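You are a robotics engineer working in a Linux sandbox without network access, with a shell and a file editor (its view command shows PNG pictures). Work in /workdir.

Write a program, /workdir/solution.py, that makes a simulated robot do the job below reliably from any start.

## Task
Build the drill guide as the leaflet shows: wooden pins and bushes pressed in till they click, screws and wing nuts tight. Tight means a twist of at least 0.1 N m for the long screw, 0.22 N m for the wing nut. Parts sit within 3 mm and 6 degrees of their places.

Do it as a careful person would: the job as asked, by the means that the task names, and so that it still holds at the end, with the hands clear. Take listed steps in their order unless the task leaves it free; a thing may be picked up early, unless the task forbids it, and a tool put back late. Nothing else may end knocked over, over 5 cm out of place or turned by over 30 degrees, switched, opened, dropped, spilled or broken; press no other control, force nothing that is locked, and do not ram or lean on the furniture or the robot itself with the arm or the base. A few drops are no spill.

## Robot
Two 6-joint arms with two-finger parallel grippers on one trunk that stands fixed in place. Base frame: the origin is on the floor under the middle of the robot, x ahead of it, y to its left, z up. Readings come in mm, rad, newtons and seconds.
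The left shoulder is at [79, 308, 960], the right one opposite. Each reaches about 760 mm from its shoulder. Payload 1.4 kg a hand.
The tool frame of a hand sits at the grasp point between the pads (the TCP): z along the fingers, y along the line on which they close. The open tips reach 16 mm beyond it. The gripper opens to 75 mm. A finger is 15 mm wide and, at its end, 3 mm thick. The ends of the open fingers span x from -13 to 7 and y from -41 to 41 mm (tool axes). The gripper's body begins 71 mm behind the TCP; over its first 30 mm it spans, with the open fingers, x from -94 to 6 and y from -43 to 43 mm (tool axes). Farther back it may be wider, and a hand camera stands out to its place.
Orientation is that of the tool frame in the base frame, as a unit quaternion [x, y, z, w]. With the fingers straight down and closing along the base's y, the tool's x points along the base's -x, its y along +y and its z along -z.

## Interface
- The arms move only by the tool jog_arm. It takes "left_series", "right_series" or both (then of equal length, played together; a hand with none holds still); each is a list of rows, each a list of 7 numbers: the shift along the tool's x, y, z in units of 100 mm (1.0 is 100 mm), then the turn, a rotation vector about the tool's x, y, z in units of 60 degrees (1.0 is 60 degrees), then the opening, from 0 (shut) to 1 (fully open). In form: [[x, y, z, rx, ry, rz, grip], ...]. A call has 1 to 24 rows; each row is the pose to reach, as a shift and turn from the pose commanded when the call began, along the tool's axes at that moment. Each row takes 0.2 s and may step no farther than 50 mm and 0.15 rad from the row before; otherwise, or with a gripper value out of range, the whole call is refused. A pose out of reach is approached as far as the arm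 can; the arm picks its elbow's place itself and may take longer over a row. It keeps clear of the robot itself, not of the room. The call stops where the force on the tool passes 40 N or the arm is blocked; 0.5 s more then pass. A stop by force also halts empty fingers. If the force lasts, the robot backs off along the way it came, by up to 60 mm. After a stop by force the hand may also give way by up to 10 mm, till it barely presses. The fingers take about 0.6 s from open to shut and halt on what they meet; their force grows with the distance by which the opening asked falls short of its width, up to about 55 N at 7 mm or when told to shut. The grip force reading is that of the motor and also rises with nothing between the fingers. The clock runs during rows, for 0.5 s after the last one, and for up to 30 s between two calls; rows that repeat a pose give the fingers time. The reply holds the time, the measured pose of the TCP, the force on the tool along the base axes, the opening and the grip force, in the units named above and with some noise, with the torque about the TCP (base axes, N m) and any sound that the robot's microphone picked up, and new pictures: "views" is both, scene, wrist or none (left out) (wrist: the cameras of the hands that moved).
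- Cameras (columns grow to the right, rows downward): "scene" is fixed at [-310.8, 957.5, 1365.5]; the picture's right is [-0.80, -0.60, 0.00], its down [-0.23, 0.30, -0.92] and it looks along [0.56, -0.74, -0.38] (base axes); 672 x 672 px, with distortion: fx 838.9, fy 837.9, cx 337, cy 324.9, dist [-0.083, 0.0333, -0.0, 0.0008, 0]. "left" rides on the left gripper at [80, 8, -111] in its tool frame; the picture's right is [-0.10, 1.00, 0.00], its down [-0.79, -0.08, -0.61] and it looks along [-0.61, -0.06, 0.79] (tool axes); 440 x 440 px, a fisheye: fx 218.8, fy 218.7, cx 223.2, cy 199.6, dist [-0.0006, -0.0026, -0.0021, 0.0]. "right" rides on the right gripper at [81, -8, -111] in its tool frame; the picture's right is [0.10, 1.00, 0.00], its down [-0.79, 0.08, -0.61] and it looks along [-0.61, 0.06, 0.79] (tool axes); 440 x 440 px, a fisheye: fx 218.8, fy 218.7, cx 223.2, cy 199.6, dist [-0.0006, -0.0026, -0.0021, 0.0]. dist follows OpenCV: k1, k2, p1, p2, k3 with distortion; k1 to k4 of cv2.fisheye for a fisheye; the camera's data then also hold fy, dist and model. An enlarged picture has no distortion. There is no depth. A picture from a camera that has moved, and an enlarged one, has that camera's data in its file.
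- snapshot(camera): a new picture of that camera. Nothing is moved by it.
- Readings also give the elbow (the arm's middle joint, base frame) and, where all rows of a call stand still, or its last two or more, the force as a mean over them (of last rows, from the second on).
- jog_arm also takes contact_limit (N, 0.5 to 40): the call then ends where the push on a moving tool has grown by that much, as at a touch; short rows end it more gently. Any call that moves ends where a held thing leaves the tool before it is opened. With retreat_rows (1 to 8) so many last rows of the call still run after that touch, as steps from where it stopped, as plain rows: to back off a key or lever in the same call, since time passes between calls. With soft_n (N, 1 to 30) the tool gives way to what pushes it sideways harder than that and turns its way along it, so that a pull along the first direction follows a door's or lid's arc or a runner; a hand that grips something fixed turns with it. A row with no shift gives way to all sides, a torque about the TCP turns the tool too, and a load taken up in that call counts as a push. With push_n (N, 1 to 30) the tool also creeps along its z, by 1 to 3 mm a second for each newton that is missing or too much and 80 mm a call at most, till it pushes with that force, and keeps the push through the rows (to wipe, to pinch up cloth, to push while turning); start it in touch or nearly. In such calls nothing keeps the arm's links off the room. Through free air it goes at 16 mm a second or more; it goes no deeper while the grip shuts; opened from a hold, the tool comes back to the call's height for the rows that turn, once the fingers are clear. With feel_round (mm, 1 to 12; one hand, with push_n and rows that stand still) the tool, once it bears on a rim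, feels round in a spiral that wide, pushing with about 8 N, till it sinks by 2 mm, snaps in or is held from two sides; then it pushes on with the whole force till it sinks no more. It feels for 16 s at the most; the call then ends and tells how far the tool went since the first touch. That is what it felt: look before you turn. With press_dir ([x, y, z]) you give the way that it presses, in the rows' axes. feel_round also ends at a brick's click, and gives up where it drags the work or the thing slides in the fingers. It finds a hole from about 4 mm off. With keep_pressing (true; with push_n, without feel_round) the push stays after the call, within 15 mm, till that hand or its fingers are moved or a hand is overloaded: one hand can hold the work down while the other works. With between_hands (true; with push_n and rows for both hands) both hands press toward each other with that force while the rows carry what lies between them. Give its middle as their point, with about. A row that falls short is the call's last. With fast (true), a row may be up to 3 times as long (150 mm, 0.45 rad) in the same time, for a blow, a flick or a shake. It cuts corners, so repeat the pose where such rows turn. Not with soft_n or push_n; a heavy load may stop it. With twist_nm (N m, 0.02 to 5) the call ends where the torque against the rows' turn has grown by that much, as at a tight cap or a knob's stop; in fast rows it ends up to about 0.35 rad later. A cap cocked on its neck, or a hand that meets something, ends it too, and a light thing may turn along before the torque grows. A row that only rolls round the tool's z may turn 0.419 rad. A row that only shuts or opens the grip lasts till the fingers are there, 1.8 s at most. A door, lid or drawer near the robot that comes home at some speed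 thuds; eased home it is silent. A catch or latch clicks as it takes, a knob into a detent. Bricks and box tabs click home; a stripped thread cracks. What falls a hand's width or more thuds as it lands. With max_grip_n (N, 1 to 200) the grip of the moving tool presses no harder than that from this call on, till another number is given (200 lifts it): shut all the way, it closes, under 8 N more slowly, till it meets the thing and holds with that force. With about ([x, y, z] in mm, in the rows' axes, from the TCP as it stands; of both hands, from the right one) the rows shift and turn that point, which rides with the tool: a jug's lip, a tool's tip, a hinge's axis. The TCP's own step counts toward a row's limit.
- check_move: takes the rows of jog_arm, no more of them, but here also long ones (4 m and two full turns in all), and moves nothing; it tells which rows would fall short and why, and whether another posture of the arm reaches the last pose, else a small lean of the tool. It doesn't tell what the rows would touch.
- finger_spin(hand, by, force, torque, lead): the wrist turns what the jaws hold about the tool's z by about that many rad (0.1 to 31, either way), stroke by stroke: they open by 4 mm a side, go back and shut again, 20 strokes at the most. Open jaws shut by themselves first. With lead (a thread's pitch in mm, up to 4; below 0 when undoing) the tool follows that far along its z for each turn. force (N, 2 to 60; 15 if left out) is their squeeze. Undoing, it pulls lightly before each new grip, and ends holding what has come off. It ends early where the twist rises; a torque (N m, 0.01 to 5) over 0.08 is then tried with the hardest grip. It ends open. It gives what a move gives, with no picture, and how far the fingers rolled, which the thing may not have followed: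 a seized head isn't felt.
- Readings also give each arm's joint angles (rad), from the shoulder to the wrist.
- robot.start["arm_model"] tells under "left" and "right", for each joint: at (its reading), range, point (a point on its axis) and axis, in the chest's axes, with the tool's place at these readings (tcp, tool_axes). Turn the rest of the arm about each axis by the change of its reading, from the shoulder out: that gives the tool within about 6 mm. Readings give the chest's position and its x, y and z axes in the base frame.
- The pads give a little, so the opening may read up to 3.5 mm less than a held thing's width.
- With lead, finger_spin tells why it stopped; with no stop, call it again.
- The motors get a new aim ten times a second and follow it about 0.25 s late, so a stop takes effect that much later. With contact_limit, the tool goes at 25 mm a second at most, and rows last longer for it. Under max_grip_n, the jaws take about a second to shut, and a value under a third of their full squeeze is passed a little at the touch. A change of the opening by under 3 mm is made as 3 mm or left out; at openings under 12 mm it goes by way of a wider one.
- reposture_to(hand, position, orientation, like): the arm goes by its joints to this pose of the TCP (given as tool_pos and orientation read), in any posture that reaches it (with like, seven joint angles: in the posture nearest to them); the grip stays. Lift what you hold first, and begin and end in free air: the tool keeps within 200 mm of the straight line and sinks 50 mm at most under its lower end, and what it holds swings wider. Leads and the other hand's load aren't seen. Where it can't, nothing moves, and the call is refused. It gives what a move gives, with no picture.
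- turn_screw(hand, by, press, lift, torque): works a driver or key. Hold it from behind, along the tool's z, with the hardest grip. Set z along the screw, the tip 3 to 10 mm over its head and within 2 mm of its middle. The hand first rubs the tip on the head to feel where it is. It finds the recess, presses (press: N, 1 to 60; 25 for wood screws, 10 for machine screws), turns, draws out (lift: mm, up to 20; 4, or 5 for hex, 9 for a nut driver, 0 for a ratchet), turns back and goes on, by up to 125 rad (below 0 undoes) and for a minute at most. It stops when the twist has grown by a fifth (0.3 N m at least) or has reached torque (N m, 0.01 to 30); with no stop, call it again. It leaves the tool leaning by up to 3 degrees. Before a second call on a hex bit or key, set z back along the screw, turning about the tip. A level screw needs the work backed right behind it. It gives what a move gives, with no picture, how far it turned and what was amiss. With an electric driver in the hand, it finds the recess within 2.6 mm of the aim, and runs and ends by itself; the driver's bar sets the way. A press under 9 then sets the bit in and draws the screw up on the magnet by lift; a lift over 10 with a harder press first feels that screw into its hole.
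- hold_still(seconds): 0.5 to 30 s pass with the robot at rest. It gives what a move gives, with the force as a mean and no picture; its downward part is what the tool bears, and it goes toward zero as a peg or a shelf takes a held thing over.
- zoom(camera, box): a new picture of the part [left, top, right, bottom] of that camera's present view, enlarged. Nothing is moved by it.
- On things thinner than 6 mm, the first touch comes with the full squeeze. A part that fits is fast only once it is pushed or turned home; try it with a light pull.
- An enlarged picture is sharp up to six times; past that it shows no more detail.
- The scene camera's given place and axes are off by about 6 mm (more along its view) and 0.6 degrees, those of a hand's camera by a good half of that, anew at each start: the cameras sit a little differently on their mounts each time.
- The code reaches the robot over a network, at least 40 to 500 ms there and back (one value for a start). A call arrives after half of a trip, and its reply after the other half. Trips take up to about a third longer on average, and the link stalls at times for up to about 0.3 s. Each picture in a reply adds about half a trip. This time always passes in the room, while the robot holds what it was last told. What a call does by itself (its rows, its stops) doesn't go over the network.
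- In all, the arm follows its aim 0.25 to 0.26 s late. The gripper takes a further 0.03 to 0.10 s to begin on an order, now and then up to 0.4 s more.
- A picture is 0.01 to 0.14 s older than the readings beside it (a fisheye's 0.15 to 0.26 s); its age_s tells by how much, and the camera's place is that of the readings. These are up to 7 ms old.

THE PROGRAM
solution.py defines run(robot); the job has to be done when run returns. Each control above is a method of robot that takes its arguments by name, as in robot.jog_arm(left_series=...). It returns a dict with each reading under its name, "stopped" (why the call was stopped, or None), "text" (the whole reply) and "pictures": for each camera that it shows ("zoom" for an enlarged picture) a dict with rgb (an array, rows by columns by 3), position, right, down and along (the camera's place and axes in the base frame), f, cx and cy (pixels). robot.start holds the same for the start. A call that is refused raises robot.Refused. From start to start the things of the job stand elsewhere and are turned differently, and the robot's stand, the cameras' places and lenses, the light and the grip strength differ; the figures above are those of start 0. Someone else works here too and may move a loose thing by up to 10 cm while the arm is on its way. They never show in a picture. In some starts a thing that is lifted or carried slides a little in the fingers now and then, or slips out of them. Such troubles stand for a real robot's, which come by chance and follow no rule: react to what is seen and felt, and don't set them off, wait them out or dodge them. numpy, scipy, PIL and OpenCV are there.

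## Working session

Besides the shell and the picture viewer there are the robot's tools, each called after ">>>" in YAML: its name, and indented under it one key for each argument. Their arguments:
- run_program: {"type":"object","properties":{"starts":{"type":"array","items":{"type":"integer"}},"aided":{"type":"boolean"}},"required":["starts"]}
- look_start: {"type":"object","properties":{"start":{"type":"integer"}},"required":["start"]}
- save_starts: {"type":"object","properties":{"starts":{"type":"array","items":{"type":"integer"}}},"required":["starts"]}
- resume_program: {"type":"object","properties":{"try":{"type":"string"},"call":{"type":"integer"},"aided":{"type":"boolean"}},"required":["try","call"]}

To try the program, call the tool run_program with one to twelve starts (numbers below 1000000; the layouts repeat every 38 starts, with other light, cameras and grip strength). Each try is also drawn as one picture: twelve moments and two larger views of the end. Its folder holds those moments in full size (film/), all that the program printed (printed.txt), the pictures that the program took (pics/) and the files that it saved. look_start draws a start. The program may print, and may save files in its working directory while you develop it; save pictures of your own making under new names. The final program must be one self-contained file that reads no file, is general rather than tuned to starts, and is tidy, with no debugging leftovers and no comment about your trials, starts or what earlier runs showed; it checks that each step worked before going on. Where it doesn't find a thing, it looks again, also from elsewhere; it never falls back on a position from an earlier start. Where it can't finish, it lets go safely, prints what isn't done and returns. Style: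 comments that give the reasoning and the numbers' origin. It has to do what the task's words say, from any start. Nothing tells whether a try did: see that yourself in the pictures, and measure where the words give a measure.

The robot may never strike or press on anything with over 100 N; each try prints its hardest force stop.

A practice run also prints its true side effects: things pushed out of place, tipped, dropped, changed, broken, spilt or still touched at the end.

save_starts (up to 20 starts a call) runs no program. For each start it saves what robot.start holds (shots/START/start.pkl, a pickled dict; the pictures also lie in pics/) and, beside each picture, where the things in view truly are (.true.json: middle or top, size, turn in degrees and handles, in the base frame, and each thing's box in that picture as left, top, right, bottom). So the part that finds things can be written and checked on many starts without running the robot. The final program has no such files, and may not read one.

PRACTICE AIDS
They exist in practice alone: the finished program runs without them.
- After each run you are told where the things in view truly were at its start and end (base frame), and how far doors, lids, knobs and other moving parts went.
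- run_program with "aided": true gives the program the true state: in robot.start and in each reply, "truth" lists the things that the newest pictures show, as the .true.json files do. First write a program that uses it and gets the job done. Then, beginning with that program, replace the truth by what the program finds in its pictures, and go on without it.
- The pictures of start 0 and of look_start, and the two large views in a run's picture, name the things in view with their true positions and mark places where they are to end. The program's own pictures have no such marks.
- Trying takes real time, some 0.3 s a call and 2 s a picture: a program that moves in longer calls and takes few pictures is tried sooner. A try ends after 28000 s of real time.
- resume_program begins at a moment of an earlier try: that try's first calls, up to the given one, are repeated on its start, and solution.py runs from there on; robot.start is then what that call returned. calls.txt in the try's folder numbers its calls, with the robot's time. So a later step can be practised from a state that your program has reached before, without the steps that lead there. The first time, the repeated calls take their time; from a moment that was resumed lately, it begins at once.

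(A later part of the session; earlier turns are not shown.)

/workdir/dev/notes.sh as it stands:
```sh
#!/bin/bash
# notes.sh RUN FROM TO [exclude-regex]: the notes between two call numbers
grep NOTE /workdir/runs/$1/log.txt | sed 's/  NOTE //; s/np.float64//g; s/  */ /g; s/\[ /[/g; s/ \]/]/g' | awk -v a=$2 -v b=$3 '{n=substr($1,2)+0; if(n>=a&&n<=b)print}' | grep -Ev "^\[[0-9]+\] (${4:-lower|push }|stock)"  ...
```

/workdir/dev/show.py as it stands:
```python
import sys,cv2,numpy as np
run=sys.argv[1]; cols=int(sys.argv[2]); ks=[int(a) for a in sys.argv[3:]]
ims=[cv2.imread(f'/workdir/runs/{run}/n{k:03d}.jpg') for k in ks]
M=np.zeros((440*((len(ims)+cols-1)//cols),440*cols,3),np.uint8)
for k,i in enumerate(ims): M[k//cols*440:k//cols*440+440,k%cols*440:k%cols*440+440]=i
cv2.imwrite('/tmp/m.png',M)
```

```bash
cd /workdir && python dev/show.py 074_start15 5 18 19 21 32 35 204 206 212 222 226; dev/notes.sh 074_start15 86 170 | cut -c1-120 | head -30;  dev/notes.sh 074_start15 1160 1216 | cut -c1-120 | head -12
```

```text
[89] grip 21.00 24 [-0. 1. -0.2] [-0.1 -0.2 0.6]
[92] in hand washer 0.71 [0.4 -0.1 1.] [0.1 -0. -0.2] #1
[99] look washer 0.87 [1.6 -0.4 0.] 0.28 #2
[99] washer to mat True [467.4 -502.5 743.1]
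[99] plan pin [525. 246. 764.] 0 [(0.1, 'l', 21, True)]
[102] look pin 0.44 [0.5 -1.2 0.] 0.00 #3
[110] grip 8.60 10 [0.3 -0.2 0.2] [-0.1 0.7 0.2]
[115] in hand pin 0.80 [-0.1 0.6 0.2] [-0.1 0.5 -0.2] #4
[115] work pin 0.86 [5.9 -4.1 0.] -0.60 #5
[123] felt 0.83 2.30
[125] in hand pin 0.82 [-0.1 -0.1 0.] [-0.1 0.1 -0.1] #6
[125] work pin 0.95 [3.9 0.3 0.] -0.61 #7
[132] hop [-0.1 0.2 0.5] -1.27 [0. 0. 0.] [0.4 -0.3 -0.]
[134] in hand pin 0.85 [-0. -0.1 -0.] [0. -0.1 -0.1] #8
[134] work pin 0.95 [1.3 0.4 0.] -0.61 #9
[140] hop [0.8 -1. -0.1] -0.67 [0.4 -0.4 0.] [0.3 -0.2 0.]
[142] in hand pin 0.83 [-0. -0.1 -0.] [-0. 0. -0.2] #10
[142] work pin 0.93 [-0.2 -0.1 0.] -0.65 #11
[147] hop [-0.5 1. 0.2] -0.97 [-0.4 0.8 0.] [0.5 -0.5 0.]
[149] in hand pin 0.81 [-0. -0. 0.] [-0. 0.1 -0.1] #12
[149] work pin 0.94 [0.2 -0.3 0.] -0.67 #13
[155] hop [-1.9 -0.6 0.] -0.71 [-1.2 -0.8 -0.] [0.5 -0.4 0.]
[157] in hand pin 0.83 [0. 0. 0.] [0. 0.1 -0.2] #14
[157] work pin 0.95 [-0.2 0.2 0.] -0.65 #15
[163] hop [2.7 0.6 0.2] -0.79 [1.6 0.8 0.] [0.1 -0.3 0.]
[165] in hand pin 0.82 [-0. -0.1 0.] [0. 0.1 -0.] #16
[165] work pin 0.94 [-0. -1. 0.] -0.69 #17
[170] hop [-0.3 1.6 -5.2] 4.55 [0.8 1.2 0.] [0.7 -0.4 0.]
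[1163] grip 16.50 18 [0. -0.3 -0.1] [0.1 0. 0.2]
[1168] in hand red bush 0.75 [3.4 -4. -2.4] [0. -2.3 0.] #185
[1168] work red bush 0.88 [3.8 -3.1 0.] -1.22 #186
[1174] felt 2.93 2.50
[1176] in hand red bush 0.74 [0. -0. -0.] [-0. 0.1 -0.] #187
[1176] work red bush 0.25 [-0.8 -0.7 0.] -1.27 #188
[1181] hop [-0.3 0.2 -0.6] -0.30 [0. 0. 0.] [0.4 -0.3 -0.]
[1183] in hand red bush 0.75 [0. -0.1 0.] [-0. -0. -0.] #189
[1183] work red bush 0.34 [-0.8 -4. 0.] -1.38 #190
[1188] hop [0.5 -0.5 -0.9] 0.18 [0.8 -0.4 0.] [0.2 -0.2 -0.]
[1190] in hand red bush 0.75 [0.1 -0.1 0.] [-0.1 -0.1 0.] #191
[1190] work red bush 0.34 [-1.6 -3.4 0.] -1.37 #192
```

View /tmp/m.png

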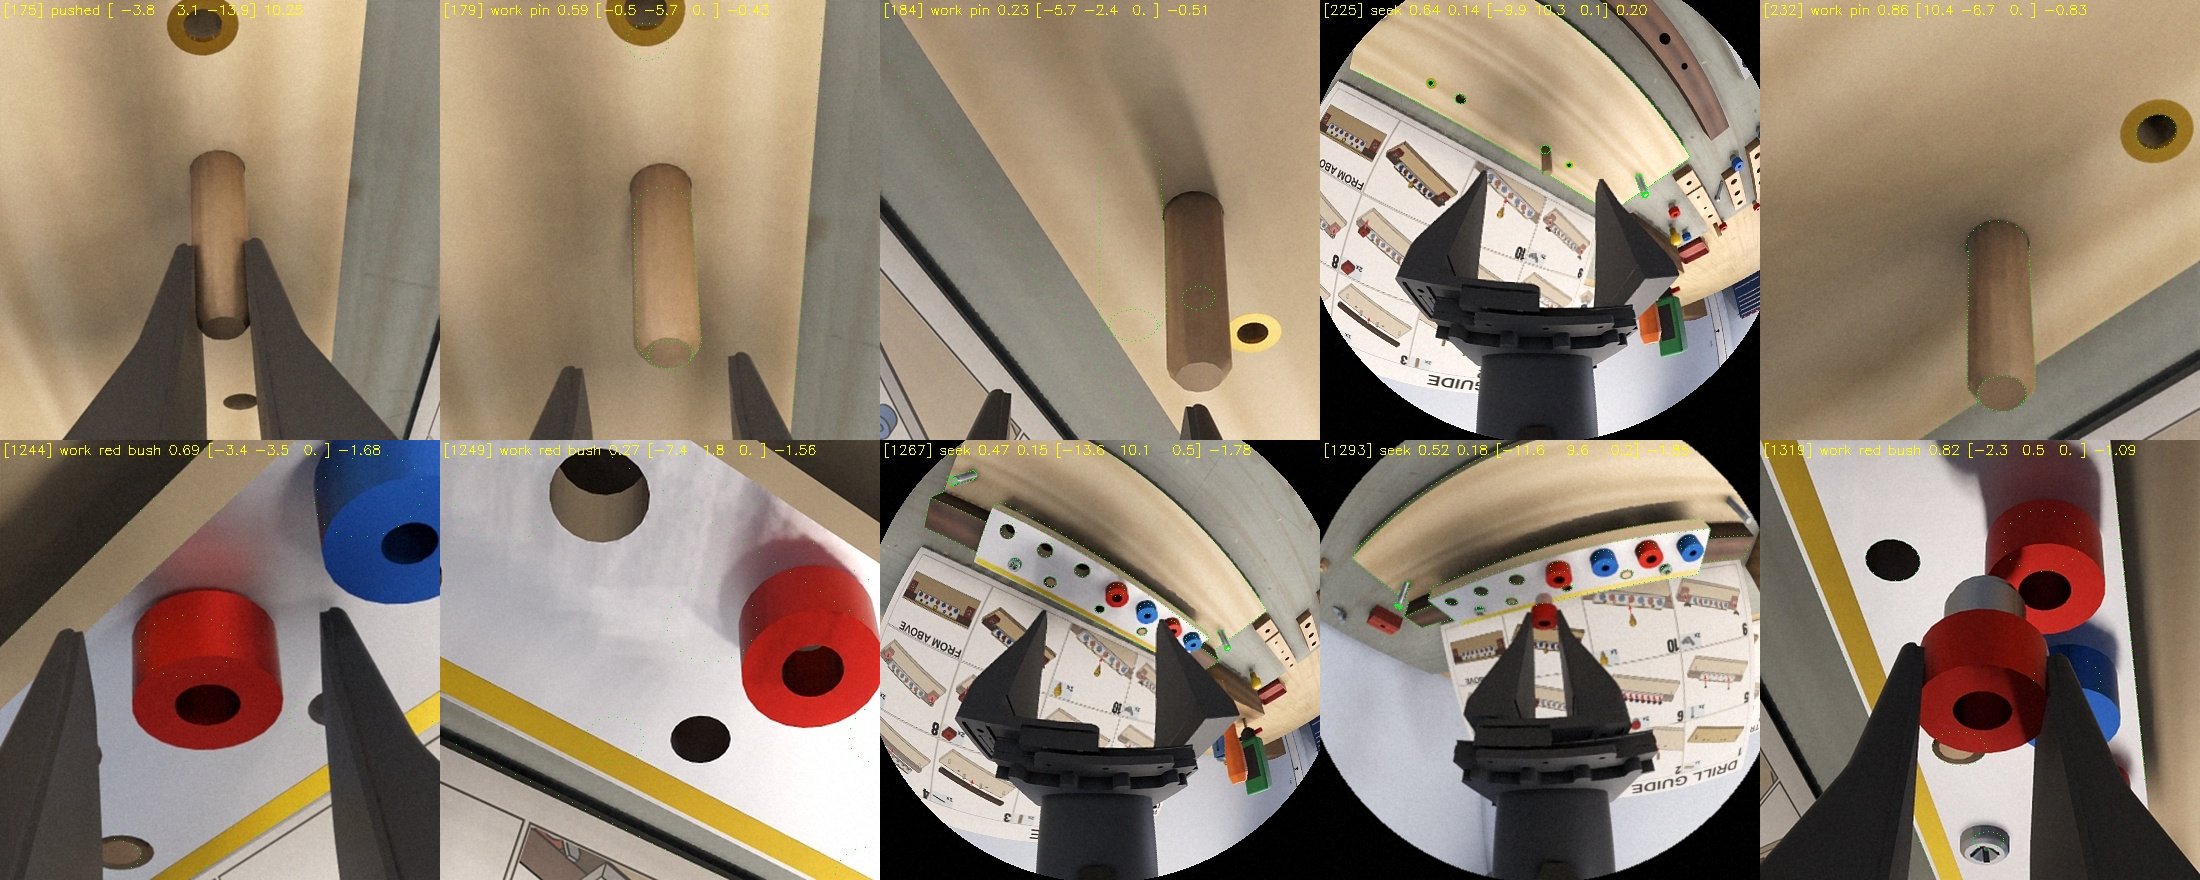

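```bash
cd /workdir; wc -l src/*; cat src/30_arm*
```

```text
   199 src/10_geometry.py
    70 src/20_bench.py
   286 src/30_arm.py
   200 src/40_views.py
   154 src/45_fit.py
   220 src/50_cell.py
   211 src/55_survey.py
   205 src/60_parts.py
   201 src/65_grasps.py
   155 src/70_handling.py
   248 src/75_seating.py
   125 src/78_turning.py
   176 src/80_staging.py
   140 src/85_board.py
   107 src/88_search.py
   119 src/90_job.py
  2816 total
# ======================================================================================
# The arms
# ======================================================================================

# Joint ranges and link lengths are those of robot.start["arm_model"], written for the six
# joints that move: base yaw, shoulder, elbow, wrist pitch, wrist yaw, roll.
JOINT_LOW = np.array([-2.5, -1.536, -1.536, -1.536, -1.536, -2.059])
JOINT_HIGH = np.array([2.5, 2.059, 1.483, 1.536, 1.536, 2.059])
JOINT_AXES = np.array([Z, Y, Y, Y, Z, X])
LINKS = np.array([(20, 0, 0), (0, 0, 264), (245, 0, 60), (74, 0, 0), (0, 0, 0), (166.3, 0, -44)], float)
TOOL_AXES = np.array([[0, 0, 1.0], [0, 1, 0], [-1, 0, 0]])
STIFFNESS = np.array([72, 72, 72, 9, 8, 10.0])  # N m per rad, from pressing on the mat
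FLEX = 0.25  # mm per N: by so much the readings go on down when the tool is held up
LINK_MASSES = np.array([0, 1.4, 1.0, 0.45, 0.4, 0.7])  # kg, rough: they only shape the sag


def chain(q):
    """The frame of each link at its joint, and last the tool's pose, from the arm's foot."""
    frames, R, p = [], np.eye(3), np.zeros(3)
    for angle, axis, link in zip(q, JOINT_AXES, LINKS):
        R = R @ turn(axis * angle)
        frames.append(pose(p, R))
        p = p + R @ link
    return frames + [pose(p, R @ TOOL_AXES)]


def joints_for(T):
    """Joint angles for a tool pose (or a stack of them), elbow up. Out of reach, the arm is stretched."""
    wrist = T[..., :3, 3] - 166.3 * T[..., :3, 2] - 44 * T[..., :3, 0]
    yaw = np.arctan2(wrist[..., 1], wrist[..., 0])
    cos, sin = np.cos(yaw)[..., None], np.sin(yaw)[..., None]
    outward, sideways = cos * T[..., 0, :3] + sin * T[..., 1, :3], cos * T[..., 1, :3] - sin * T[..., 0, :3]
    side, roll = np.arcsin(np.clip(sideways[..., 2], -1, 1)), np.arctan2(sideways[..., 0], sideways[..., 1])
    pitch = np.arctan2(-T[..., 2, 2], outward[..., 2])
    out, up = np.hypot(wrist[..., 0], wrist[..., 1]) - 20 - 74 * np.cos(pitch), wrist[..., 2] + 74 * np.sin(pitch)
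    upper, fore = 264, np.hypot(245, 60)
    bend = np.arccos(np.clip((out ** 2 + up ** 2 - upper ** 2 - fore ** 2) / (2 * upper * fore), -1, 1))
    shoulder = np.arctan2(out, up) - np.arctan2(fore * np.sin(bend), upper + fore * np.cos(bend))
    elbow = bend - np.arctan2(245, 60)
    return np.stack([yaw, shoulder, elbow, pitch - shoulder - elbow, side, roll], -1)


def weight_torques(q):
    """What the arm's own weight puts on each joint, N m."""
    frames = chain(q)
    origins = np.array([frame[:3, 3] for frame in frames]) / 1000
    weights = np.outer(LINK_MASSES, -9.81 * Z)
    moments = np.cross((origins[:-1] + origins[1:]) / 2, weights)
    about_joints = np.cumsum(moments[::-1], 0)[::-1] - np.cross(origins[:-1], np.cumsum(weights[::-1], 0)[::-1])
    return np.array([frame[:3, :3] @ axis @ m for frame, axis, m in zip(frames, JOINT_AXES, about_joints)])


def levers(q):
    """How far (m) the fingertips move for one rad of each joint."""
    frames = chain(q)
    tip = place(frames[-1], 12 * Z)
    return np.array([np.cross(frame[:3, :3] @ axis, tip - frame[:3, 3]) for frame, axis in zip(frames, JOINT_AXES)]) / 1000


USUAL_TORQUES = weight_torques([0, 0.7, -0.2, 0.9, 0, 0])  # at work over the mat


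def finger_pieces(opening):
    """The two fingers as convex pieces in the tool's frame: a blunt tip, a wedge and a long heel.

    The tips end at 16 mm, but are felt to touch about 1 mm sooner.
    """
    sections = [(17, -5, 3), (-11, -30, 7.5), (-35, -54, 17), (-48, -96, 22), (-71, -96, 28)]  # z, back edge, thickness
    return [np.vstack([block((back, 6.5), side * (opening / 2 + np.array([0, thick])), (z,))
                       for z, back, thick in piece])
            for side in (-1, 1) for piece in (sections[:2], sections[1:3], sections[2:])]


HAND_PIECES = [block((-96, 8), (-45, 45), (-88, -66)), block((-74, -14), (-30, 30), (-205, -88))]
CAMERA_PIECES = [np.array([(x, y, z) for x, z in ((82, -137), (99, -124), (87, -106), (70, -119)) for y in (-22, 22)], float),
                 block((-14, 72), (-14, 14), (-128, -116))]

# An arm's errors: its foot's place (3), joint zeros (6), sag per N m (6), the camera's seat
# (3 + 3) and the foot's tilt (2). The spreads follow the figures given for the robot.
ERROR_SPREAD = np.r_[150, 150, 3, [0.02] * 6, 1e-5, 0.0015, 0.0015, 0.008, 0.008, 1e-5,
                     [3.5] * 3, [0.007] * 3, [0.012] * 2]


class Arm:
    """One arm. Its methods take and give true poses in the bench's frame."""

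    def __init__(self, robot, name, latest):
        self.robot, self.name, self.latest = robot, name, latest
        self.side = 1 if name == "left" else -1
        self.foot = np.array([60.0, 300.0 * self.side, 960.0])
        self.errors = np.zeros(len(ERROR_SPREAD))
        self.lens = {key: value for key, value in robot.start["pictures"][name].items() if key != "rgb"}
        self.mount = inverse(self.read_pose()) @ shifted(camera_pose(self.lens), -self.foot)
        self.mat_colour = np.zeros(3)  # as this hand's camera renders it
        self.opening, self.aim = 75.0, self.read_pose()
        self.held, self.hold = None, None  # what the fingers hold, and its pose in the tool's frame
        self.span, self.taken_from = 0.0, None  # the opening with which it was taken, and how it lay
        self.free = 0.0  # the upward force that is read with nothing borne
        self.heard = ""  # the sounds that came with this arm's moves

    # ---- between readings and truth

    def read(self, what):
        return self.latest[f"{self.name}_{what}"]

    def read_pose(self):
        axes = Rotation.from_quat(self.read("orientation")).as_matrix()
        return pose(np.array(self.read("tool_pos")) - self.foot, axes)

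    def base(self):
        return self.foot + self.errors[:3]

    def stand(self, errors):
        return pose(self.foot + errors[:3], turn((*errors[21:23], 0)))

    def flange(self, q, torques, errors):
        return self.stand(errors) @ chain(q + errors[3:9] + errors[9:15] * torques)[-1]

    def seat(self, errors):
        return pose(errors[15:18], turn(errors[18:21]))

    def true_pose(self, reading):
        q = joints_for(reading)
        return self.flange(q, weight_torques(q), self.errors)

    def joints(self, T):
        """The joint readings at which the tool truly is at T."""
        q = joints_for(inverse(self.stand(self.errors)) @ T) - self.errors[3:9]
        return q - self.errors[9:15] * weight_torques(q)

    def pose(self):
        return self.true_pose(self.read_pose())

    def eye(self):
        """The camera's true pose in the tool's frame."""
        return self.mount @ self.seat(self.errors)

    def width(self):
        return self.read("gripper_width")

    def slack(self, T):
        """How far (rad) the joints stay from their limits and from a straight elbow at T."""
        q = joints_for(inverse(self.stand(self.errors)) @ T)
        read = q - self.errors[3:9] - self.errors[9:15] * USUAL_TORQUES
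        straight = np.minimum(q[..., 2], read[..., 2]) + np.arctan2(245, 60) - 0.25
        return np.minimum(np.minimum(read - JOINT_LOW, JOINT_HIGH - read).min(-1), straight)

    def off_body(self, T):
        """The room (mm) that is left at T between the hand and the robot's own shelf and feet.

        check_move shows that it keeps the camera's middle 40 mm from them, and the fingers,
        counted as wide open, 20 mm. The shelf ends 90 mm ahead of the shoulders and 90 mm
        under them; the camera keeps 50 mm higher still, or the shelf would block its view.
        """
        points = place(self.aim_for(T), np.vstack([self.mount[:3, 3], *finger_pieces(75)]))
        points[0, 2] -= 50
        shelf = np.hypot(np.maximum(points[:, 0] - 90, 0), np.maximum(points[:, 2] + 90, 0))
        room = np.minimum(shelf, np.hypot(points[:, 0], points[:, 1]) - 50)
        return min(room[0] - 40, room[1:].min() - 20)

    # ---- moving

    def call(self, control, **arguments):
        reply = getattr(self.robot, control)(**arguments)
        self.latest.update(reply)
        self.heard += f"{reply.get('heard') or ''} "
        if reply.get("heard"):  # DEV
            note("HEARD", reply["heard"])  # DEV
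        if self.held and self.opening == 0 and abs(self.width() - self.span) > 2.5:
            self.span = self.width()
            self.anchor()
            raise Lost(self.held, "has slipped in the fingers" if self.span > 1.5 else "has slipped out of the fingers")
        return reply

    def jog(self, rows, **options):
        return self.call("jog_arm", **{f"{self.name}_series": rows}, **options)

    def send(self, aims, **options):
        """Runs through aims, given as the poses that would be read. Returns why it stopped early, if it did."""
        path = [self.aim]
        for aim in aims:
            distance, angle = gap(path[-1], aim)
            count = int(np.ceil(max(distance / 48, angle / 0.146) / (3 if options.get("fast") else 1)))
            path += [blend(path[-1], aim, i / count) for i in range(1, count)] + [aim]
        for first in range(1, len(path), 24):
            steps = inverse(self.aim) @ path[first:first + 24]
            reply = self.jog([[*(T[:3, 3] / 100).tolist(), *(turn_vector(T) / np.radians(60)).tolist(),
                               self.opening / 75] for T in steps], **options)
            if reply["stopped"] or "out of reach" in reply["text"]:
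                self.anchor()
                return reply["stopped"] or "a pose was out of reach"
            self.aim = path[first + len(steps) - 1]
        return None

    def anchor(self):
        """Makes the present pose the commanded one, where that is no longer known."""
        self.call("reposture_to", hand=self.name, position=self.read("tool_pos"),
                  orientation=self.read("orientation"), like=self.read("joint angles"))
        self.aim = self.read_pose()

    def aim_for(self, T, push=0.0):
        """What to aim at for the tool to be at T and to push down there (N)."""
        q = self.joints(T)
        return chain(q - levers(q) @ Z * push / STIFFNESS)[-1]

    def line(self, goal, step=20.0, swing=0.12):
        start = self.pose()
        distance, angle = gap(start, goal)
        count = int(np.ceil(max(distance / step, angle / swing, 1)))
        return [blend(start, goal, (i + 1) / count) for i in range(count)]

    def follow(self, poses, wait=2, **options):
        """Runs through poses, bearing what is held. The rows of waiting let the arm come to rest."""
        weight = WEIGHTS.get(self.held.kind, 0) if self.held else 0
        aims = [self.aim_for(T, -weight) for T in poses]
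        return self.send(aims + aims[-1:] * wait, **options)

    def aim_moved(self, shift, push=0.0):
        """The aim moved on by a shift (mm) and by more downward push (N).

        Sideways shifts go mostly to the soft wrist joints: the friction of shoulder and elbow
        would swallow them, and in touch they then change the downward push least.
        """
        arms = levers(joints_for(self.read_pose()))
        yields = arms / STIFFNESS[:, None]
        force = np.linalg.solve(arms.T @ yields, np.multiply(shift, (1, 1, 0)) / 1000) - push * Z
        return chain(joints_for(shifted(self.aim, Z * shift[2])) + yields @ force)[-1]

    def nudge(self, shift=(0, 0, 0), push=0.0, rows=1, wait=2):
        goal = self.aim_moved(shift, push)
        return self.send([blend(self.aim, goal, min((i + 1) / rows, 1)) for i in range(rows + wait)])

    def wiggle(self, *radii):
        """Circles the aim round its place. In touch that is a sideways force of 1 N for 4 mm."""
        return self.send([self.aim_moved(point) for radius in radii for point in circle(radius, 0, count=6)] + [self.aim] * 2)

    def trim(self, goal, across=0.6, up=1.5, tries=5):
        """Takes out the few mm by which friction and sag leave the tool off a pose."""
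        for _ in range(tries):
            miss = goal[:3, 3] - self.pose()[:3, 3]
            off = np.array([np.hypot(*miss[:2]) > across] * 2 + [abs(miss[2]) > up])
            if not off.any() or self.nudge(np.clip(miss * off * 0.9, -6, 6)):
                break

    def rise(self, height):
        """Straight up, slowly, as the fingers or the part may still be between things. Friction swallows the first 5 mm."""
        steps = [shifted(self.pose(), Z * dz) for dz in np.arange(height + 5, 1, -4.0)[::-1]]
        self.follow([T for T in steps if self.slack(T) > 0] or [self.pose()])

    def relax(self):
        """Takes the push off, so that the arm does not spring when it lets go, but stays in touch."""
        load = self.bearing() - self.free
        if load > 2:
            rest, rows = shifted(self.read_pose(), Z * FLEX * (load - 1)), int(load / 4) + 2
            self.send([blend(self.aim, rest, min((i + 1) / rows, 1)) for i in range(rows + 1)])

    def bearing(self):
        """The upward force on the tool. It is good to about 1 N; the sideways ones are not."""
        return self.read("contact_force")[2]

    def twist(self):
        """The torque (N m) of the roll joint. Its lag behind the aim tells that better than the reading."""
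        return STIFFNESS[5] * turn_vector(inverse(self.read_pose()) @ self.aim)[2]

    def grip(self, opening, **options):
        """Moves the fingers alone and returns the opening that they reach."""
        self.opening = float(np.clip(opening, 0, 75))
        self.jog([[0.0] * 6 + [self.opening / 75]] * 3, **options)
        return self.width()

    # ---- looking

    def snapshot(self):
        return View(self, self.robot.snapshot(camera=self.name)["pictures"][self.name])

    def close_up(self, points, margin=6.0):
        """An enlarged picture that holds the given points, with a margin in mm."""
        local = place(inverse(self.pose() @ self.eye()), np.atleast_2d(points))
        pixels = project(self.lens, local)
        half = np.ptp(pixels, axis=0).max() / 2 + margin * self.lens["f"] / np.linalg.norm(local, axis=1).min()
        half = np.clip(half, 37, 150)  # a box of 74 px is the sixfold enlargement
        centre = np.clip((pixels.min(0) + pixels.max(0)) / 2, half, 439 - half)
        box = np.r_[centre - half, centre + half].tolist()
        return View(self, self.robot.zoom(camera=self.name, box=box)["pictures"]["zoom"])
```

```bash
cd /workdir; cat src/50_cell* src/65_grasps*
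```

```text
# ======================================================================================
# Keeping clear of things
# ======================================================================================

def with_margins(*groups):
    """Rows of (x, y, z, margin, side): side tells which finger a point moves with."""
    return np.vstack([np.c_[points, np.full(len(points), margin), np.full(len(points), side)]
                      for points, margin, side in groups])


# The farther from the fingertips, the less exactly a point's place is known.
SHUT = finger_pieces(0)
HAND_SKIN = with_margins((skin(SHUT[0], 3), 0, -1), (skin(SHUT[3], 3), 0, 1),
                         *[(skin(SHUT[i], 7), margin, side) for i, margin, side in ((1, 1.5, -1), (2, 4, -1), (4, 1.5, 1), (5, 4, 1))],
                         *[(skin(piece, 11), 5, 0) for piece in HAND_PIECES + CAMERA_PIECES])
FINGER_SKIN = HAND_SKIN[HAND_SKIN[:, 4] != 0]
BODY_SKIN = np.vstack([skin(piece, 45) for piece in (HAND_PIECES[0], CAMERA_PIECES[0])])
WRIST_SKIN = with_margins((skin(block((-40, 112), (-38, 38), (-40, 88)), 16), 10, 0))  # on the wrist pitch link


def finger_points(opening):
    return FINGER_SKIN[:, :3] + np.outer(FINGER_SKIN[:, 4], Y * opening / 2)


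class Thing:
    """A loose part: what kind it is, where it lies and, once it is built in, its seat."""

    def __init__(self, kind, T):
        self.kind, self.solid, self.pose, self.seat = kind, SOLIDS[kind], T, None
        self.lost = False  # then the pose is only a guess
        self.clicked = False
        self.failures = 0  # tries that came to nothing since it was last put down elsewhere

    @property
    def middle(self):
        return place(self.pose, self.solid.middle)

    @property
    def pieces(self):
        return [place(self.pose, corners) for corners in self.solid.parts]


class Obstacles:
    """Convex pieces standing on the bench."""

    FIXED = [(faces_of(piece), piece) for piece in SUPPORTS + FURNITURE]

    def __init__(self, things, fixed=True):
        self.pieces = self.FIXED * fixed + [(faces @ inverse(thing.pose), place(thing.pose, corners)) for thing in things
                                            for faces, corners in zip(thing.solid.pieces, thing.solid.parts)]
        self.low, self.high = (np.reshape([bound(corners, 0) for _, corners in self.pieces], (-1, 3)) for bound in (np.min, np.max))

    def heights(self):
        """A map of the tops, with a cell for 2 mm, that starts at x = 0 and y = -800."""
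        heights = np.zeros((500, 800), np.float32)
        for i in np.argsort(self.high[:, 2]):
            cells = np.int32(self.pieces[i][1][:, 1::-1] / 2 + (400, 0))
            cv2.fillConvexPoly(heights, cv2.convexHull(cells), self.high[i, 2])
        return heights

    def under_body(self, tools):
        """A quick test, for a stack of tool poses, that nothing reaches up to the hand's body."""
        x, y, z = np.moveaxis(tools[:, :3, :3] @ BODY_SKIN.T + tools[:, :3, 3:], 1, 0)
        return (z > self.heights[np.clip(x // 2, 0, 499).astype(int), np.clip(y // 2 + 400, 0, 799).astype(int)] + 3).all(1)

    def clearance(self, points, margins=0.0, enough=12.0):
        """The least room that the points have beyond their margins, counted up to `enough`."""
        margins = np.broadcast_to(margins, len(points))
        reach = enough + margins.max()
        across = np.ascontiguousarray(points.T)
        low, high = self.low[:, :, None] - reach, self.high[:, :, None] + reach
        for i in np.nonzero(((low[..., 0] < across.max(1)) & (high[..., 0] > across.min(1))).all(1))[0]:
            near, faces = ((across > low[i]) & (across < high[i])).all(0), self.pieces[i][0]
            if near.any():
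                enough = min(enough, ((faces[:, :3] @ across[:, near] + faces[:, 3:]).max(0) - margins[near]).min())
        return enough

    def around(self, arm, T, opening, load=None):
        """The room round a hand at T, and round the points (tool frame) of what it carries."""
        points = HAND_SKIN[:, :3] + np.outer(HAND_SKIN[:, 4], Y * opening / 2)
        wrist = shifted(chain(joints_for(shifted(T, -arm.base())))[3], arm.base())
        room = min(self.clearance(place(T, points), HAND_SKIN[:, 3]),
                   self.clearance(place(wrist, WRIST_SKIN[:, :3]), WRIST_SKIN[:, 3]))
        if T[0, 3] - arm.base()[0] < 290:
            room = min(room, arm.off_body(T) - 3)
        return room if load is None else min(room, self.clearance(place(T, load)))


class Cell:
    """The two arms and all that is known of the bench."""

    def __init__(self, robot):
        latest = dict(robot.start)
        self.left, self.right = self.arms = [Arm(robot, name, latest) for name in ("left", "right")]
        self.things = []
        self.lane = []  # convex pieces: the board's way, which is to be kept free

    def all(self, kind):
        return [thing for thing in self.things if thing.kind == kind]

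    @property
    def board(self):
        return self.all("board")[0]

    def loose(self):
        """The small parts that are not built in."""
        return [thing for thing in self.things if not thing.seat and thing.kind not in SLABS]

    def on_board(self):
        """The board, what is built onto it and what lies on it."""
        def rides(thing):
            local = place(inverse(self.board.pose), thing.middle)
            return thing.seat or (abs(local[:2]) < self.board.solid.high[:2]).all() and local[2] > 21

        return [thing for thing in self.things if thing is self.board or rides(thing)]

    def move(self, thing, T):
        """Takes up a new pose of a thing. If it is part of the work, all of the work goes with it."""
        change = T @ inverse(thing.pose)
        for other in self.on_board() if thing is self.board or thing.seat else [thing]:
            other.pose = change @ other.pose

    def obstacles(self, *without):
        held = [arm.held for arm in self.arms]
        return Obstacles([thing for thing in self.things if thing not in held + list(without)])

    def other(self, arm):
        return self.right if arm is self.left else self.left

    def home(self, arm):
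        """Up and to its own side, where the arm is out of the other one's way."""
        return pose(arm.base() + (215, 40 * arm.side + 35, 20), hand_axes(0, 0))

    def park(self, arm):
        if gap(arm.pose(), self.home(arm))[0] > 25:
            self.travel(arm, self.home(arm), alone=False)

    def route(self, arm, start, goal):
        """Poses from start to goal: up, across by the joints, and down; as low as is free.

        Returns the roomiest way that was tried, and by how much (mm) its room falls short.
        """
        obstacles = self.obstacles()
        load = arm.held and place(arm.hold, arm.held.solid.skin)

        def room(T):
            return obstacles.around(arm, T, arm.opening, load) if arm.slack(T) > 0 else -50

        def raised(T, height, pull):
            """Far out it has to be drawn in to get up, and close to the robot pushed out."""
            inward = unit((arm.base() - T[:3, 3]) * (1, 1, 0))
            return shifted(T, Z * max(height - T[2, 3], 0) + inward * pull * (1 if T[0, 3] > arm.errors[0] + 380 else -0.6))

        def straight(A, B):
            count = int(np.ceil(gap(A, B)[0] / 15))
            return [blend(A, B, (i + 1) / count) for i in range(count)]

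        least = [min(6, room(T) - 0.5) for T in (start, goal)]
        lowest, best = min(start[2, 3], goal[2, 3]), (None, np.inf)
        for rise, pull in sorted(itertools.product((0, 25, 50, 80, 120, 170, 230), (0, 25, 60, 120)), key=sum):
            up, down = (raised(T, lowest + rise, pull) for T in (start, goal))
            a, b = arm.joints(up), arm.joints(down)
            count = int(np.ceil(max(abs(b - a) @ (500, 500, 400, 220, 170, 45) / 45, abs(b - a).sum() / 0.17, 1)))
            across = [arm.true_pose(chain(a + (b - a) * (i + 1) / count)[-1]) for i in range(count)]
            legs = straight(start, up), across, straight(down, goal)
            needs, lack = (least[0], 6 if count > 2 else min(least), least[1]), 0.0
            for T, need in ((T, need) for leg, need in zip(legs, needs) for T in leg):
                lack = max(lack, need - room(T))
                if lack >= best[1]:
                    break
            else:
                best = [T for leg in legs for T in leg], lack
            if best[1] == 0:
                break
        return best

    def spread(self, arm, opening):
        """Sets the opening for the next move, once the fingers are clear of what lies between and beside them."""
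        obstacles = self.obstacles()
        swept = np.vstack([finger_points(width) for width in np.linspace(arm.opening, opening, 5)])
        for _ in range(3):
            if abs(opening - arm.opening) < 3 or obstacles.clearance(place(arm.pose(), swept)) > 5:
                break
            arm.rise(8)
        arm.opening = opening

    def travel(self, arm, goal, opening=None, alone=True):
        if alone:
            self.park(self.other(arm))
        if opening is not None:
            self.spread(arm, opening)
        for _ in range(3):
            poses, lack = self.route(arm, arm.pose(), goal)
            if lack > 0:
                there, back = self.route(arm, arm.pose(), self.home(arm)), self.route(arm, self.home(arm), goal)
                if max(there[1], back[1]) < lack:
                    poses, lack = there[0] + back[0], max(there[1], back[1])
            if lack > 4:
                raise NoWay(f"no free way for the {arm.name} hand")
            stopped = arm.follow(poses)
            if not stopped:
                return
        raise Trouble(f"the {arm.name} arm was stopped on its way: {stopped}")

    def viewpoint(self, arm, x, y, z, yaw, lean):
        """The asked pose, or one drawn back and leant forward till it is free and in reach.

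        All of the hand stays 20 mm over the studs, the tallest of the things that may not be known yet.
        """
        obstacles = self.obstacles()
        for back in range(0, 200, 15):
            inward = unit((arm.base() - (x, y, z)) * (1, 1, 0))
            T = pose((x, y, z + back / 4) + back * inward, hand_axes(yaw, lean + back / 8))
            T = shifted(T, Z * max(MAT + 70 - lowest_of_hand(T[None], 75)[0], 0))
            if arm.slack(T) > 0.08 and obstacles.around(arm, T, 75) >= 12:
                return T
        return None


# ======================================================================================
# Choosing grasps
# ======================================================================================

# Where the pads take a part: the height on its axis, the axis along which they close, the
# width there, and how much worse that is than the first choice. A grip from end to end
# cannot set a part upright; it serves to fetch one that lies awkwardly. A washer that lies
# flat on the mat gets only the very ends of the pads.
BUSH_GRIPS = [(19, Y, 18, 0), (16.5, Y, 18, 0.2), (5, Y, 11.5, 1), (10.5, Z, 21, 3)]
GRIPS = {
    "pin": [(36, Y, 10, 0), (22, Y, 10, 1), (22, Z, 44, 3)],
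    "blue bush": BUSH_GRIPS, "red bush": BUSH_GRIPS,
    "index pin": [(31.5, Y, 20, 0), (17, Y, 12, 2), (20.5, Z, 41, 4)],
    "screw": [(26, Y, 6, 0), (20, Y, 6, 0.4), (39.5, Y, 11, 3), (21, Z, 42, 4)],
    "wing nut": [(16.5, Y, 38.4, 0), (5.75, Z, 11.5, 0)],
    "washer": [(1, Y, 24, 0), (2.8, Y, 24, 3)],
    "stop block": [(13, Y, 36, 0), (13, X, 49, 0.3)],
    "fence": [(12, X, 30, 0)], "plate": [(7.5, X, 50, 0)],
}
# Where on the pads (x and z of the tool), and how much worse: low parts get only a corner.
PADS = [(0, 10, 0), (0, 12.5, 0.3), (3, 13.5, 0.6), (-2.5, 13.5, 0.6), (4.3, 15, 1.2), (-3.5, 15, 1.2)]
LEANS = np.r_[-39:-27:3, -27:42:6, 42:57:3, 57, 63]
SKEWS = (-35, -18, 18, 35)  # degrees, for a part that no hand gets at squarely
SPINS = np.array([flat_pose(0, 0, 0, angle) for angle in np.radians(np.arange(0, 360, 15))])


def lean_of(T):
    return np.degrees(np.arctan2(-T[..., 2, 0], -T[..., 2, 2]))


def strain(arm, T):
    """How awkward tool poses (a stack) are; infinite where they are out of reach.

    At a lean of 15 degrees the fingertips are straight under the wrist, which suits pushing
    and turning. Near a joint's limit or a straight elbow the arm settles less exactly.
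    """
    slack = arm.slack(T)
    cost = ((lean_of(T) - 15) / 30) ** 2 + np.minimum((T[..., 2, 1] / 0.3) ** 2, 3) + 3 * np.maximum(1 - slack / 0.45, 0) ** 2
    return np.where(np.minimum(slack, arm.slack(pose(25 * Z) @ T)) > 0.04, cost, np.inf)


def fine_strain(arm, T):
    """As strain, for finding a hole: past 28 degrees of lean the camera sees its rim nearly edge on."""
    return 1.5 * strain(arm, T) + np.maximum(lean_of(T) - 28, 0) ** 2 / 40


def turning_strain(arm, T):
    """As fine_strain, for a hand that goes on to turn what it holds clockwise, by half a turn if it can."""
    later = [T.copy() for _ in range(4)]
    for i, turned in enumerate(later):
        turned[..., :3, :3] = turn(-Z * (i + 1) * np.pi / 4) @ T[..., :3, :3]
    return fine_strain(arm, T) + 2.5 * np.logical_or.accumulate([arm.slack(turned) < 0.08 for turned in later]).sum(0)


def ease(arm, points, measure=strain):
    """The least strain with which an arm gets its fingertips to each point."""
    tools = np.array([pose(axes=hand_axes(yaw, lean)) for yaw in range(-90, 91, 30) for lean in range(5, 56, 10)])
    tools = np.tile(tools, (len(points), 1, 1, 1))
    tools[..., :3, 3] = points[:, None] + 25 * Z
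    return np.minimum(measure(arm, tools).min(1), 50)


def cramp(obstacles, arm, T, opening):
    """How tight it is round a hand that comes down to T. Its tips may get close to what is below."""
    if obstacles.around(arm, T, opening) < 0.2:
        return np.inf
    room = min(obstacles.around(arm, shifted(T, height * Z), opening) for height in (3, 20))
    return 3 * max(1 - room / 3, 0) ** 2 if room > 0.2 else np.inf


def flips(kind, T):
    """The poses in which a part looks the same as at T, spins of round parts aside."""
    axes = {"stop block": (X, Y, Z), "fence": (Z,), "wing nut": (Z,), "pin": (Y,), "washer": (Y,)}.get(kind, ())
    return [T] + [T @ swung(np.eye(4), SOLIDS[kind].middle, np.pi * axis) for axis in axes]


def nearest_alike(kind, T, other):
    """Of the poses in which a part looks as at T, the one that is turned least from another."""
    if kind not in ROUND:
        return min(flips(kind, T), key=lambda A: gap(A, other)[1])
    T = max(flips(kind, T), key=lambda A: A[:3, 2] @ other[:3, 2])
    mix = T[:3, :2].T @ other[:3, :2]
    return T @ flat_pose(0, 0, 0, np.arctan2(mix[1, 0] - mix[0, 1], mix[0, 0] + mix[1, 1]))


class Places:
    """The poses in which a part may be put down, each with how much worse it is than the best."""

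    def __init__(self, cell, thing, poses, costs=0.0, early=0.0, measure=strain, later=lambda i: 0.0):
        """early: the hand may let go that much (mm) before the part is down.

        later: a further cost of the i-th pose that is too slow to be worked out for all of them.
        """
        self.poses, self.costs, self.later = np.array(poses), np.broadcast_to(costs, len(poses)), functools.cache(later)
        self.obstacles, self.early, self.strain = cell.obstacles(thing), early, measure
        self.beside = Obstacles([other for other in cell.things if other is not thing and other.kind not in SLABS], False)

    def bounds(self, arm, hold):
        """What each costs with this hold at the least, before the room round the hand is looked at."""
        return self.strain(arm, self.tools(hold)) + self.costs

    def tools(self, hold):
        return pose(Z * self.early) @ self.poses @ inverse(hold)

    def best(self, arm, hold, opening):
        """The cost and the pose of the best one for this hold, or infinity and None."""
        tools, best = self.tools(hold), (np.inf, None)
        order = np.nonzero(lowest_of_hand(tools, 0) > MAT - 2)[0]
        costs = np.full(len(tools), np.inf)
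        costs[order] = self.strain(arm, tools[order]) + self.costs[order]
        order = np.argsort(costs)[:min(np.isfinite(costs).sum(), 300)]
        order = (i for i in order[self.obstacles.under_body(tools[order])] if np.isfinite(self.later(i)))
        for i in itertools.islice(order, 20):
            if costs[i] >= best[0]:
                break
            T = tools[i]
            # The fingers may take a part up to 6 mm deeper than planned; their heels then come down on its neighbours.
            snug = self.beside.clearance(place(shifted(T, -6 * Z), finger_points(opening)), enough=2)
            cost = costs[i] + self.later(i) + cramp(self.obstacles, arm, T, opening) + min(2 - snug, 6)
            best = (cost, self.poses[i]) if cost < best[0] else best
        return best


class Grasp:
    """An arm, the pose of its tool and its opening, and the part's pose in the shut fingers."""

    def __init__(self, arm, T, opening, width, hold, cost):
        self.arm, self.pose, self.opening, self.width, self.hold, self.cost = arm, T, opening, width, hold, cost


def closing_frames(kind, T, axis):
    """The part's like poses whose closing axis is near enough to level, each with that axis."""
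    frames = flips(kind, T)
    if kind in ROUND and 15 < tilt_of(T) < 165:  # it is the same at any roll
        frames = [A @ flat_pose(0, 0, 0, np.arctan(A[2, 1] / (A[2, 0] + 1e-9))) for A in frames]
    if kind in ROUND and axis is Y:
        pairs = [(A @ spin, 1) for A in frames for spin in SPINS]
    else:
        pairs = itertools.product(frames, (1, -1))
    return [(A, sign * A[:3, :3] @ axis) for A, sign in pairs if abs(A[2, :3] @ axis) < 0.55]


def candidates(thing, skews):
    """All grasps of a part: tool poses, the part's poses once gripped, widths and costs.

    A skew is an angle by which the closing fingers turn the part on the mat.
    """
    rows = []
    leant = [(pose(axes=turn(-Y * np.radians(lean))) @ pose((-x, 0, -z)), cost) for lean in LEANS for x, z, cost in PADS]
    for (height, axis, width, cost), skew in itertools.product(GRIPS[thing.kind], skews):
        aligned = swung(thing.pose, place(thing.pose, Z * height), Z * np.radians(skew))
        for A, closing in closing_frames(thing.kind, aligned, axis):
            risk, above = abs(skew) / 8, np.eye(4)
            if thing.kind == "wing nut" and axis is Z:
                above = pose(-5 * Z)  # between the wings there is no room for a finger
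            elif thing.kind == "wing nut" and tilt_of(A) > 45:
                # One wing lies on the floor. At half the nut's roll a finger gets there, but it may well roll on.
                closing, risk = unit(closing * (1, 1, 0.5)), risk + 10
            across = unit(np.cross(closing, -Z))
            upright = pose(place(A, Z * height), np.c_[across, closing, np.cross(across, closing)]) @ above
            rows += [(upright @ offset, A, width, cost + worse + risk) for offset, worse in leant]
    return map(np.array, zip(*rows))


def lowest_of_hand(tools, widths, drop=0.0):
    """The height of the hand's lowest point for each tool pose. Its body may hang `drop` over an edge."""
    fingers = (tools[:, 2, :3] @ np.vstack(SHUT).T).min(1) - abs(tools[:, 2, 1]) * widths / 2
    body = (tools[:, 2, :3] @ np.vstack(HAND_PIECES + CAMERA_PIECES).T).min(1) - 5
    return tools[:, 2, 3] + np.minimum(fingers, body + drop)


def choose_grasp(cell, thing, places, skews=(0,)):
    """The best grasp with which a part can be both taken and put in one of the places, or None."""
    obstacles, itself = cell.obstacles(thing), Obstacles([thing], fixed=False)
    alone = Obstacles([Thing(thing.kind, np.eye(4))], fixed=False)
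    tools, parts, widths, costs = candidates(thing, skews)
    floor = floor_at(cell, thing.middle[None], thing)[0]
    costs = np.where((lowest_of_hand(tools, widths, floor - TABLE) > floor) & obstacles.under_body(tools), costs, np.inf)
    # After failures, a changing preference for some heading keeps the same grasp from being tried for ever.
    costs = costs + min(thing.failures, 2) * (1 + tools[:, :2, :2].sum(2) @ circle(0.7, 0, count=5)[2 * thing.failures % 5, :2])
    priors = np.array([costs + strain(arm, tools) for arm in cell.arms])
    best, least, placing = None, np.inf, {}
    for side, i in zip(*np.unravel_index(np.argsort(priors, None), priors.shape)):
        if priors[side, i] >= least:
            break
        arm, T, width, hold = cell.arms[side], tools[i], widths[i], inverse(tools[i]) @ parts[i]
        key = (side, *np.rint(hold[:3] * (20, 20, 20, 1)).flat)
        if key not in placing and alone.clearance(place(inverse(hold), finger_points(width + 1.5))) < 0.3:
            placing[key] = np.inf
        for extra, worse in ((10, 0), (6, 0.5), (22, 0.5), (34, 1)):
            cost, opening = priors[side, i] + worse, min(width + extra, 75)
            if cost + placing.get(key, 0) < least and itself.clearance(place(T, finger_points(opening))) > 2.4:
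                cost += cramp(obstacles, arm, T, opening)
                if cost < least and key not in placing:
                    placing[key] = places.best(arm, hold, width + 6)[0]
                if cost + placing.get(key, 0) < least:
                    least = cost + placing[key]
                    best = Grasp(arm, T, opening, width, hold, least)
    return best
```

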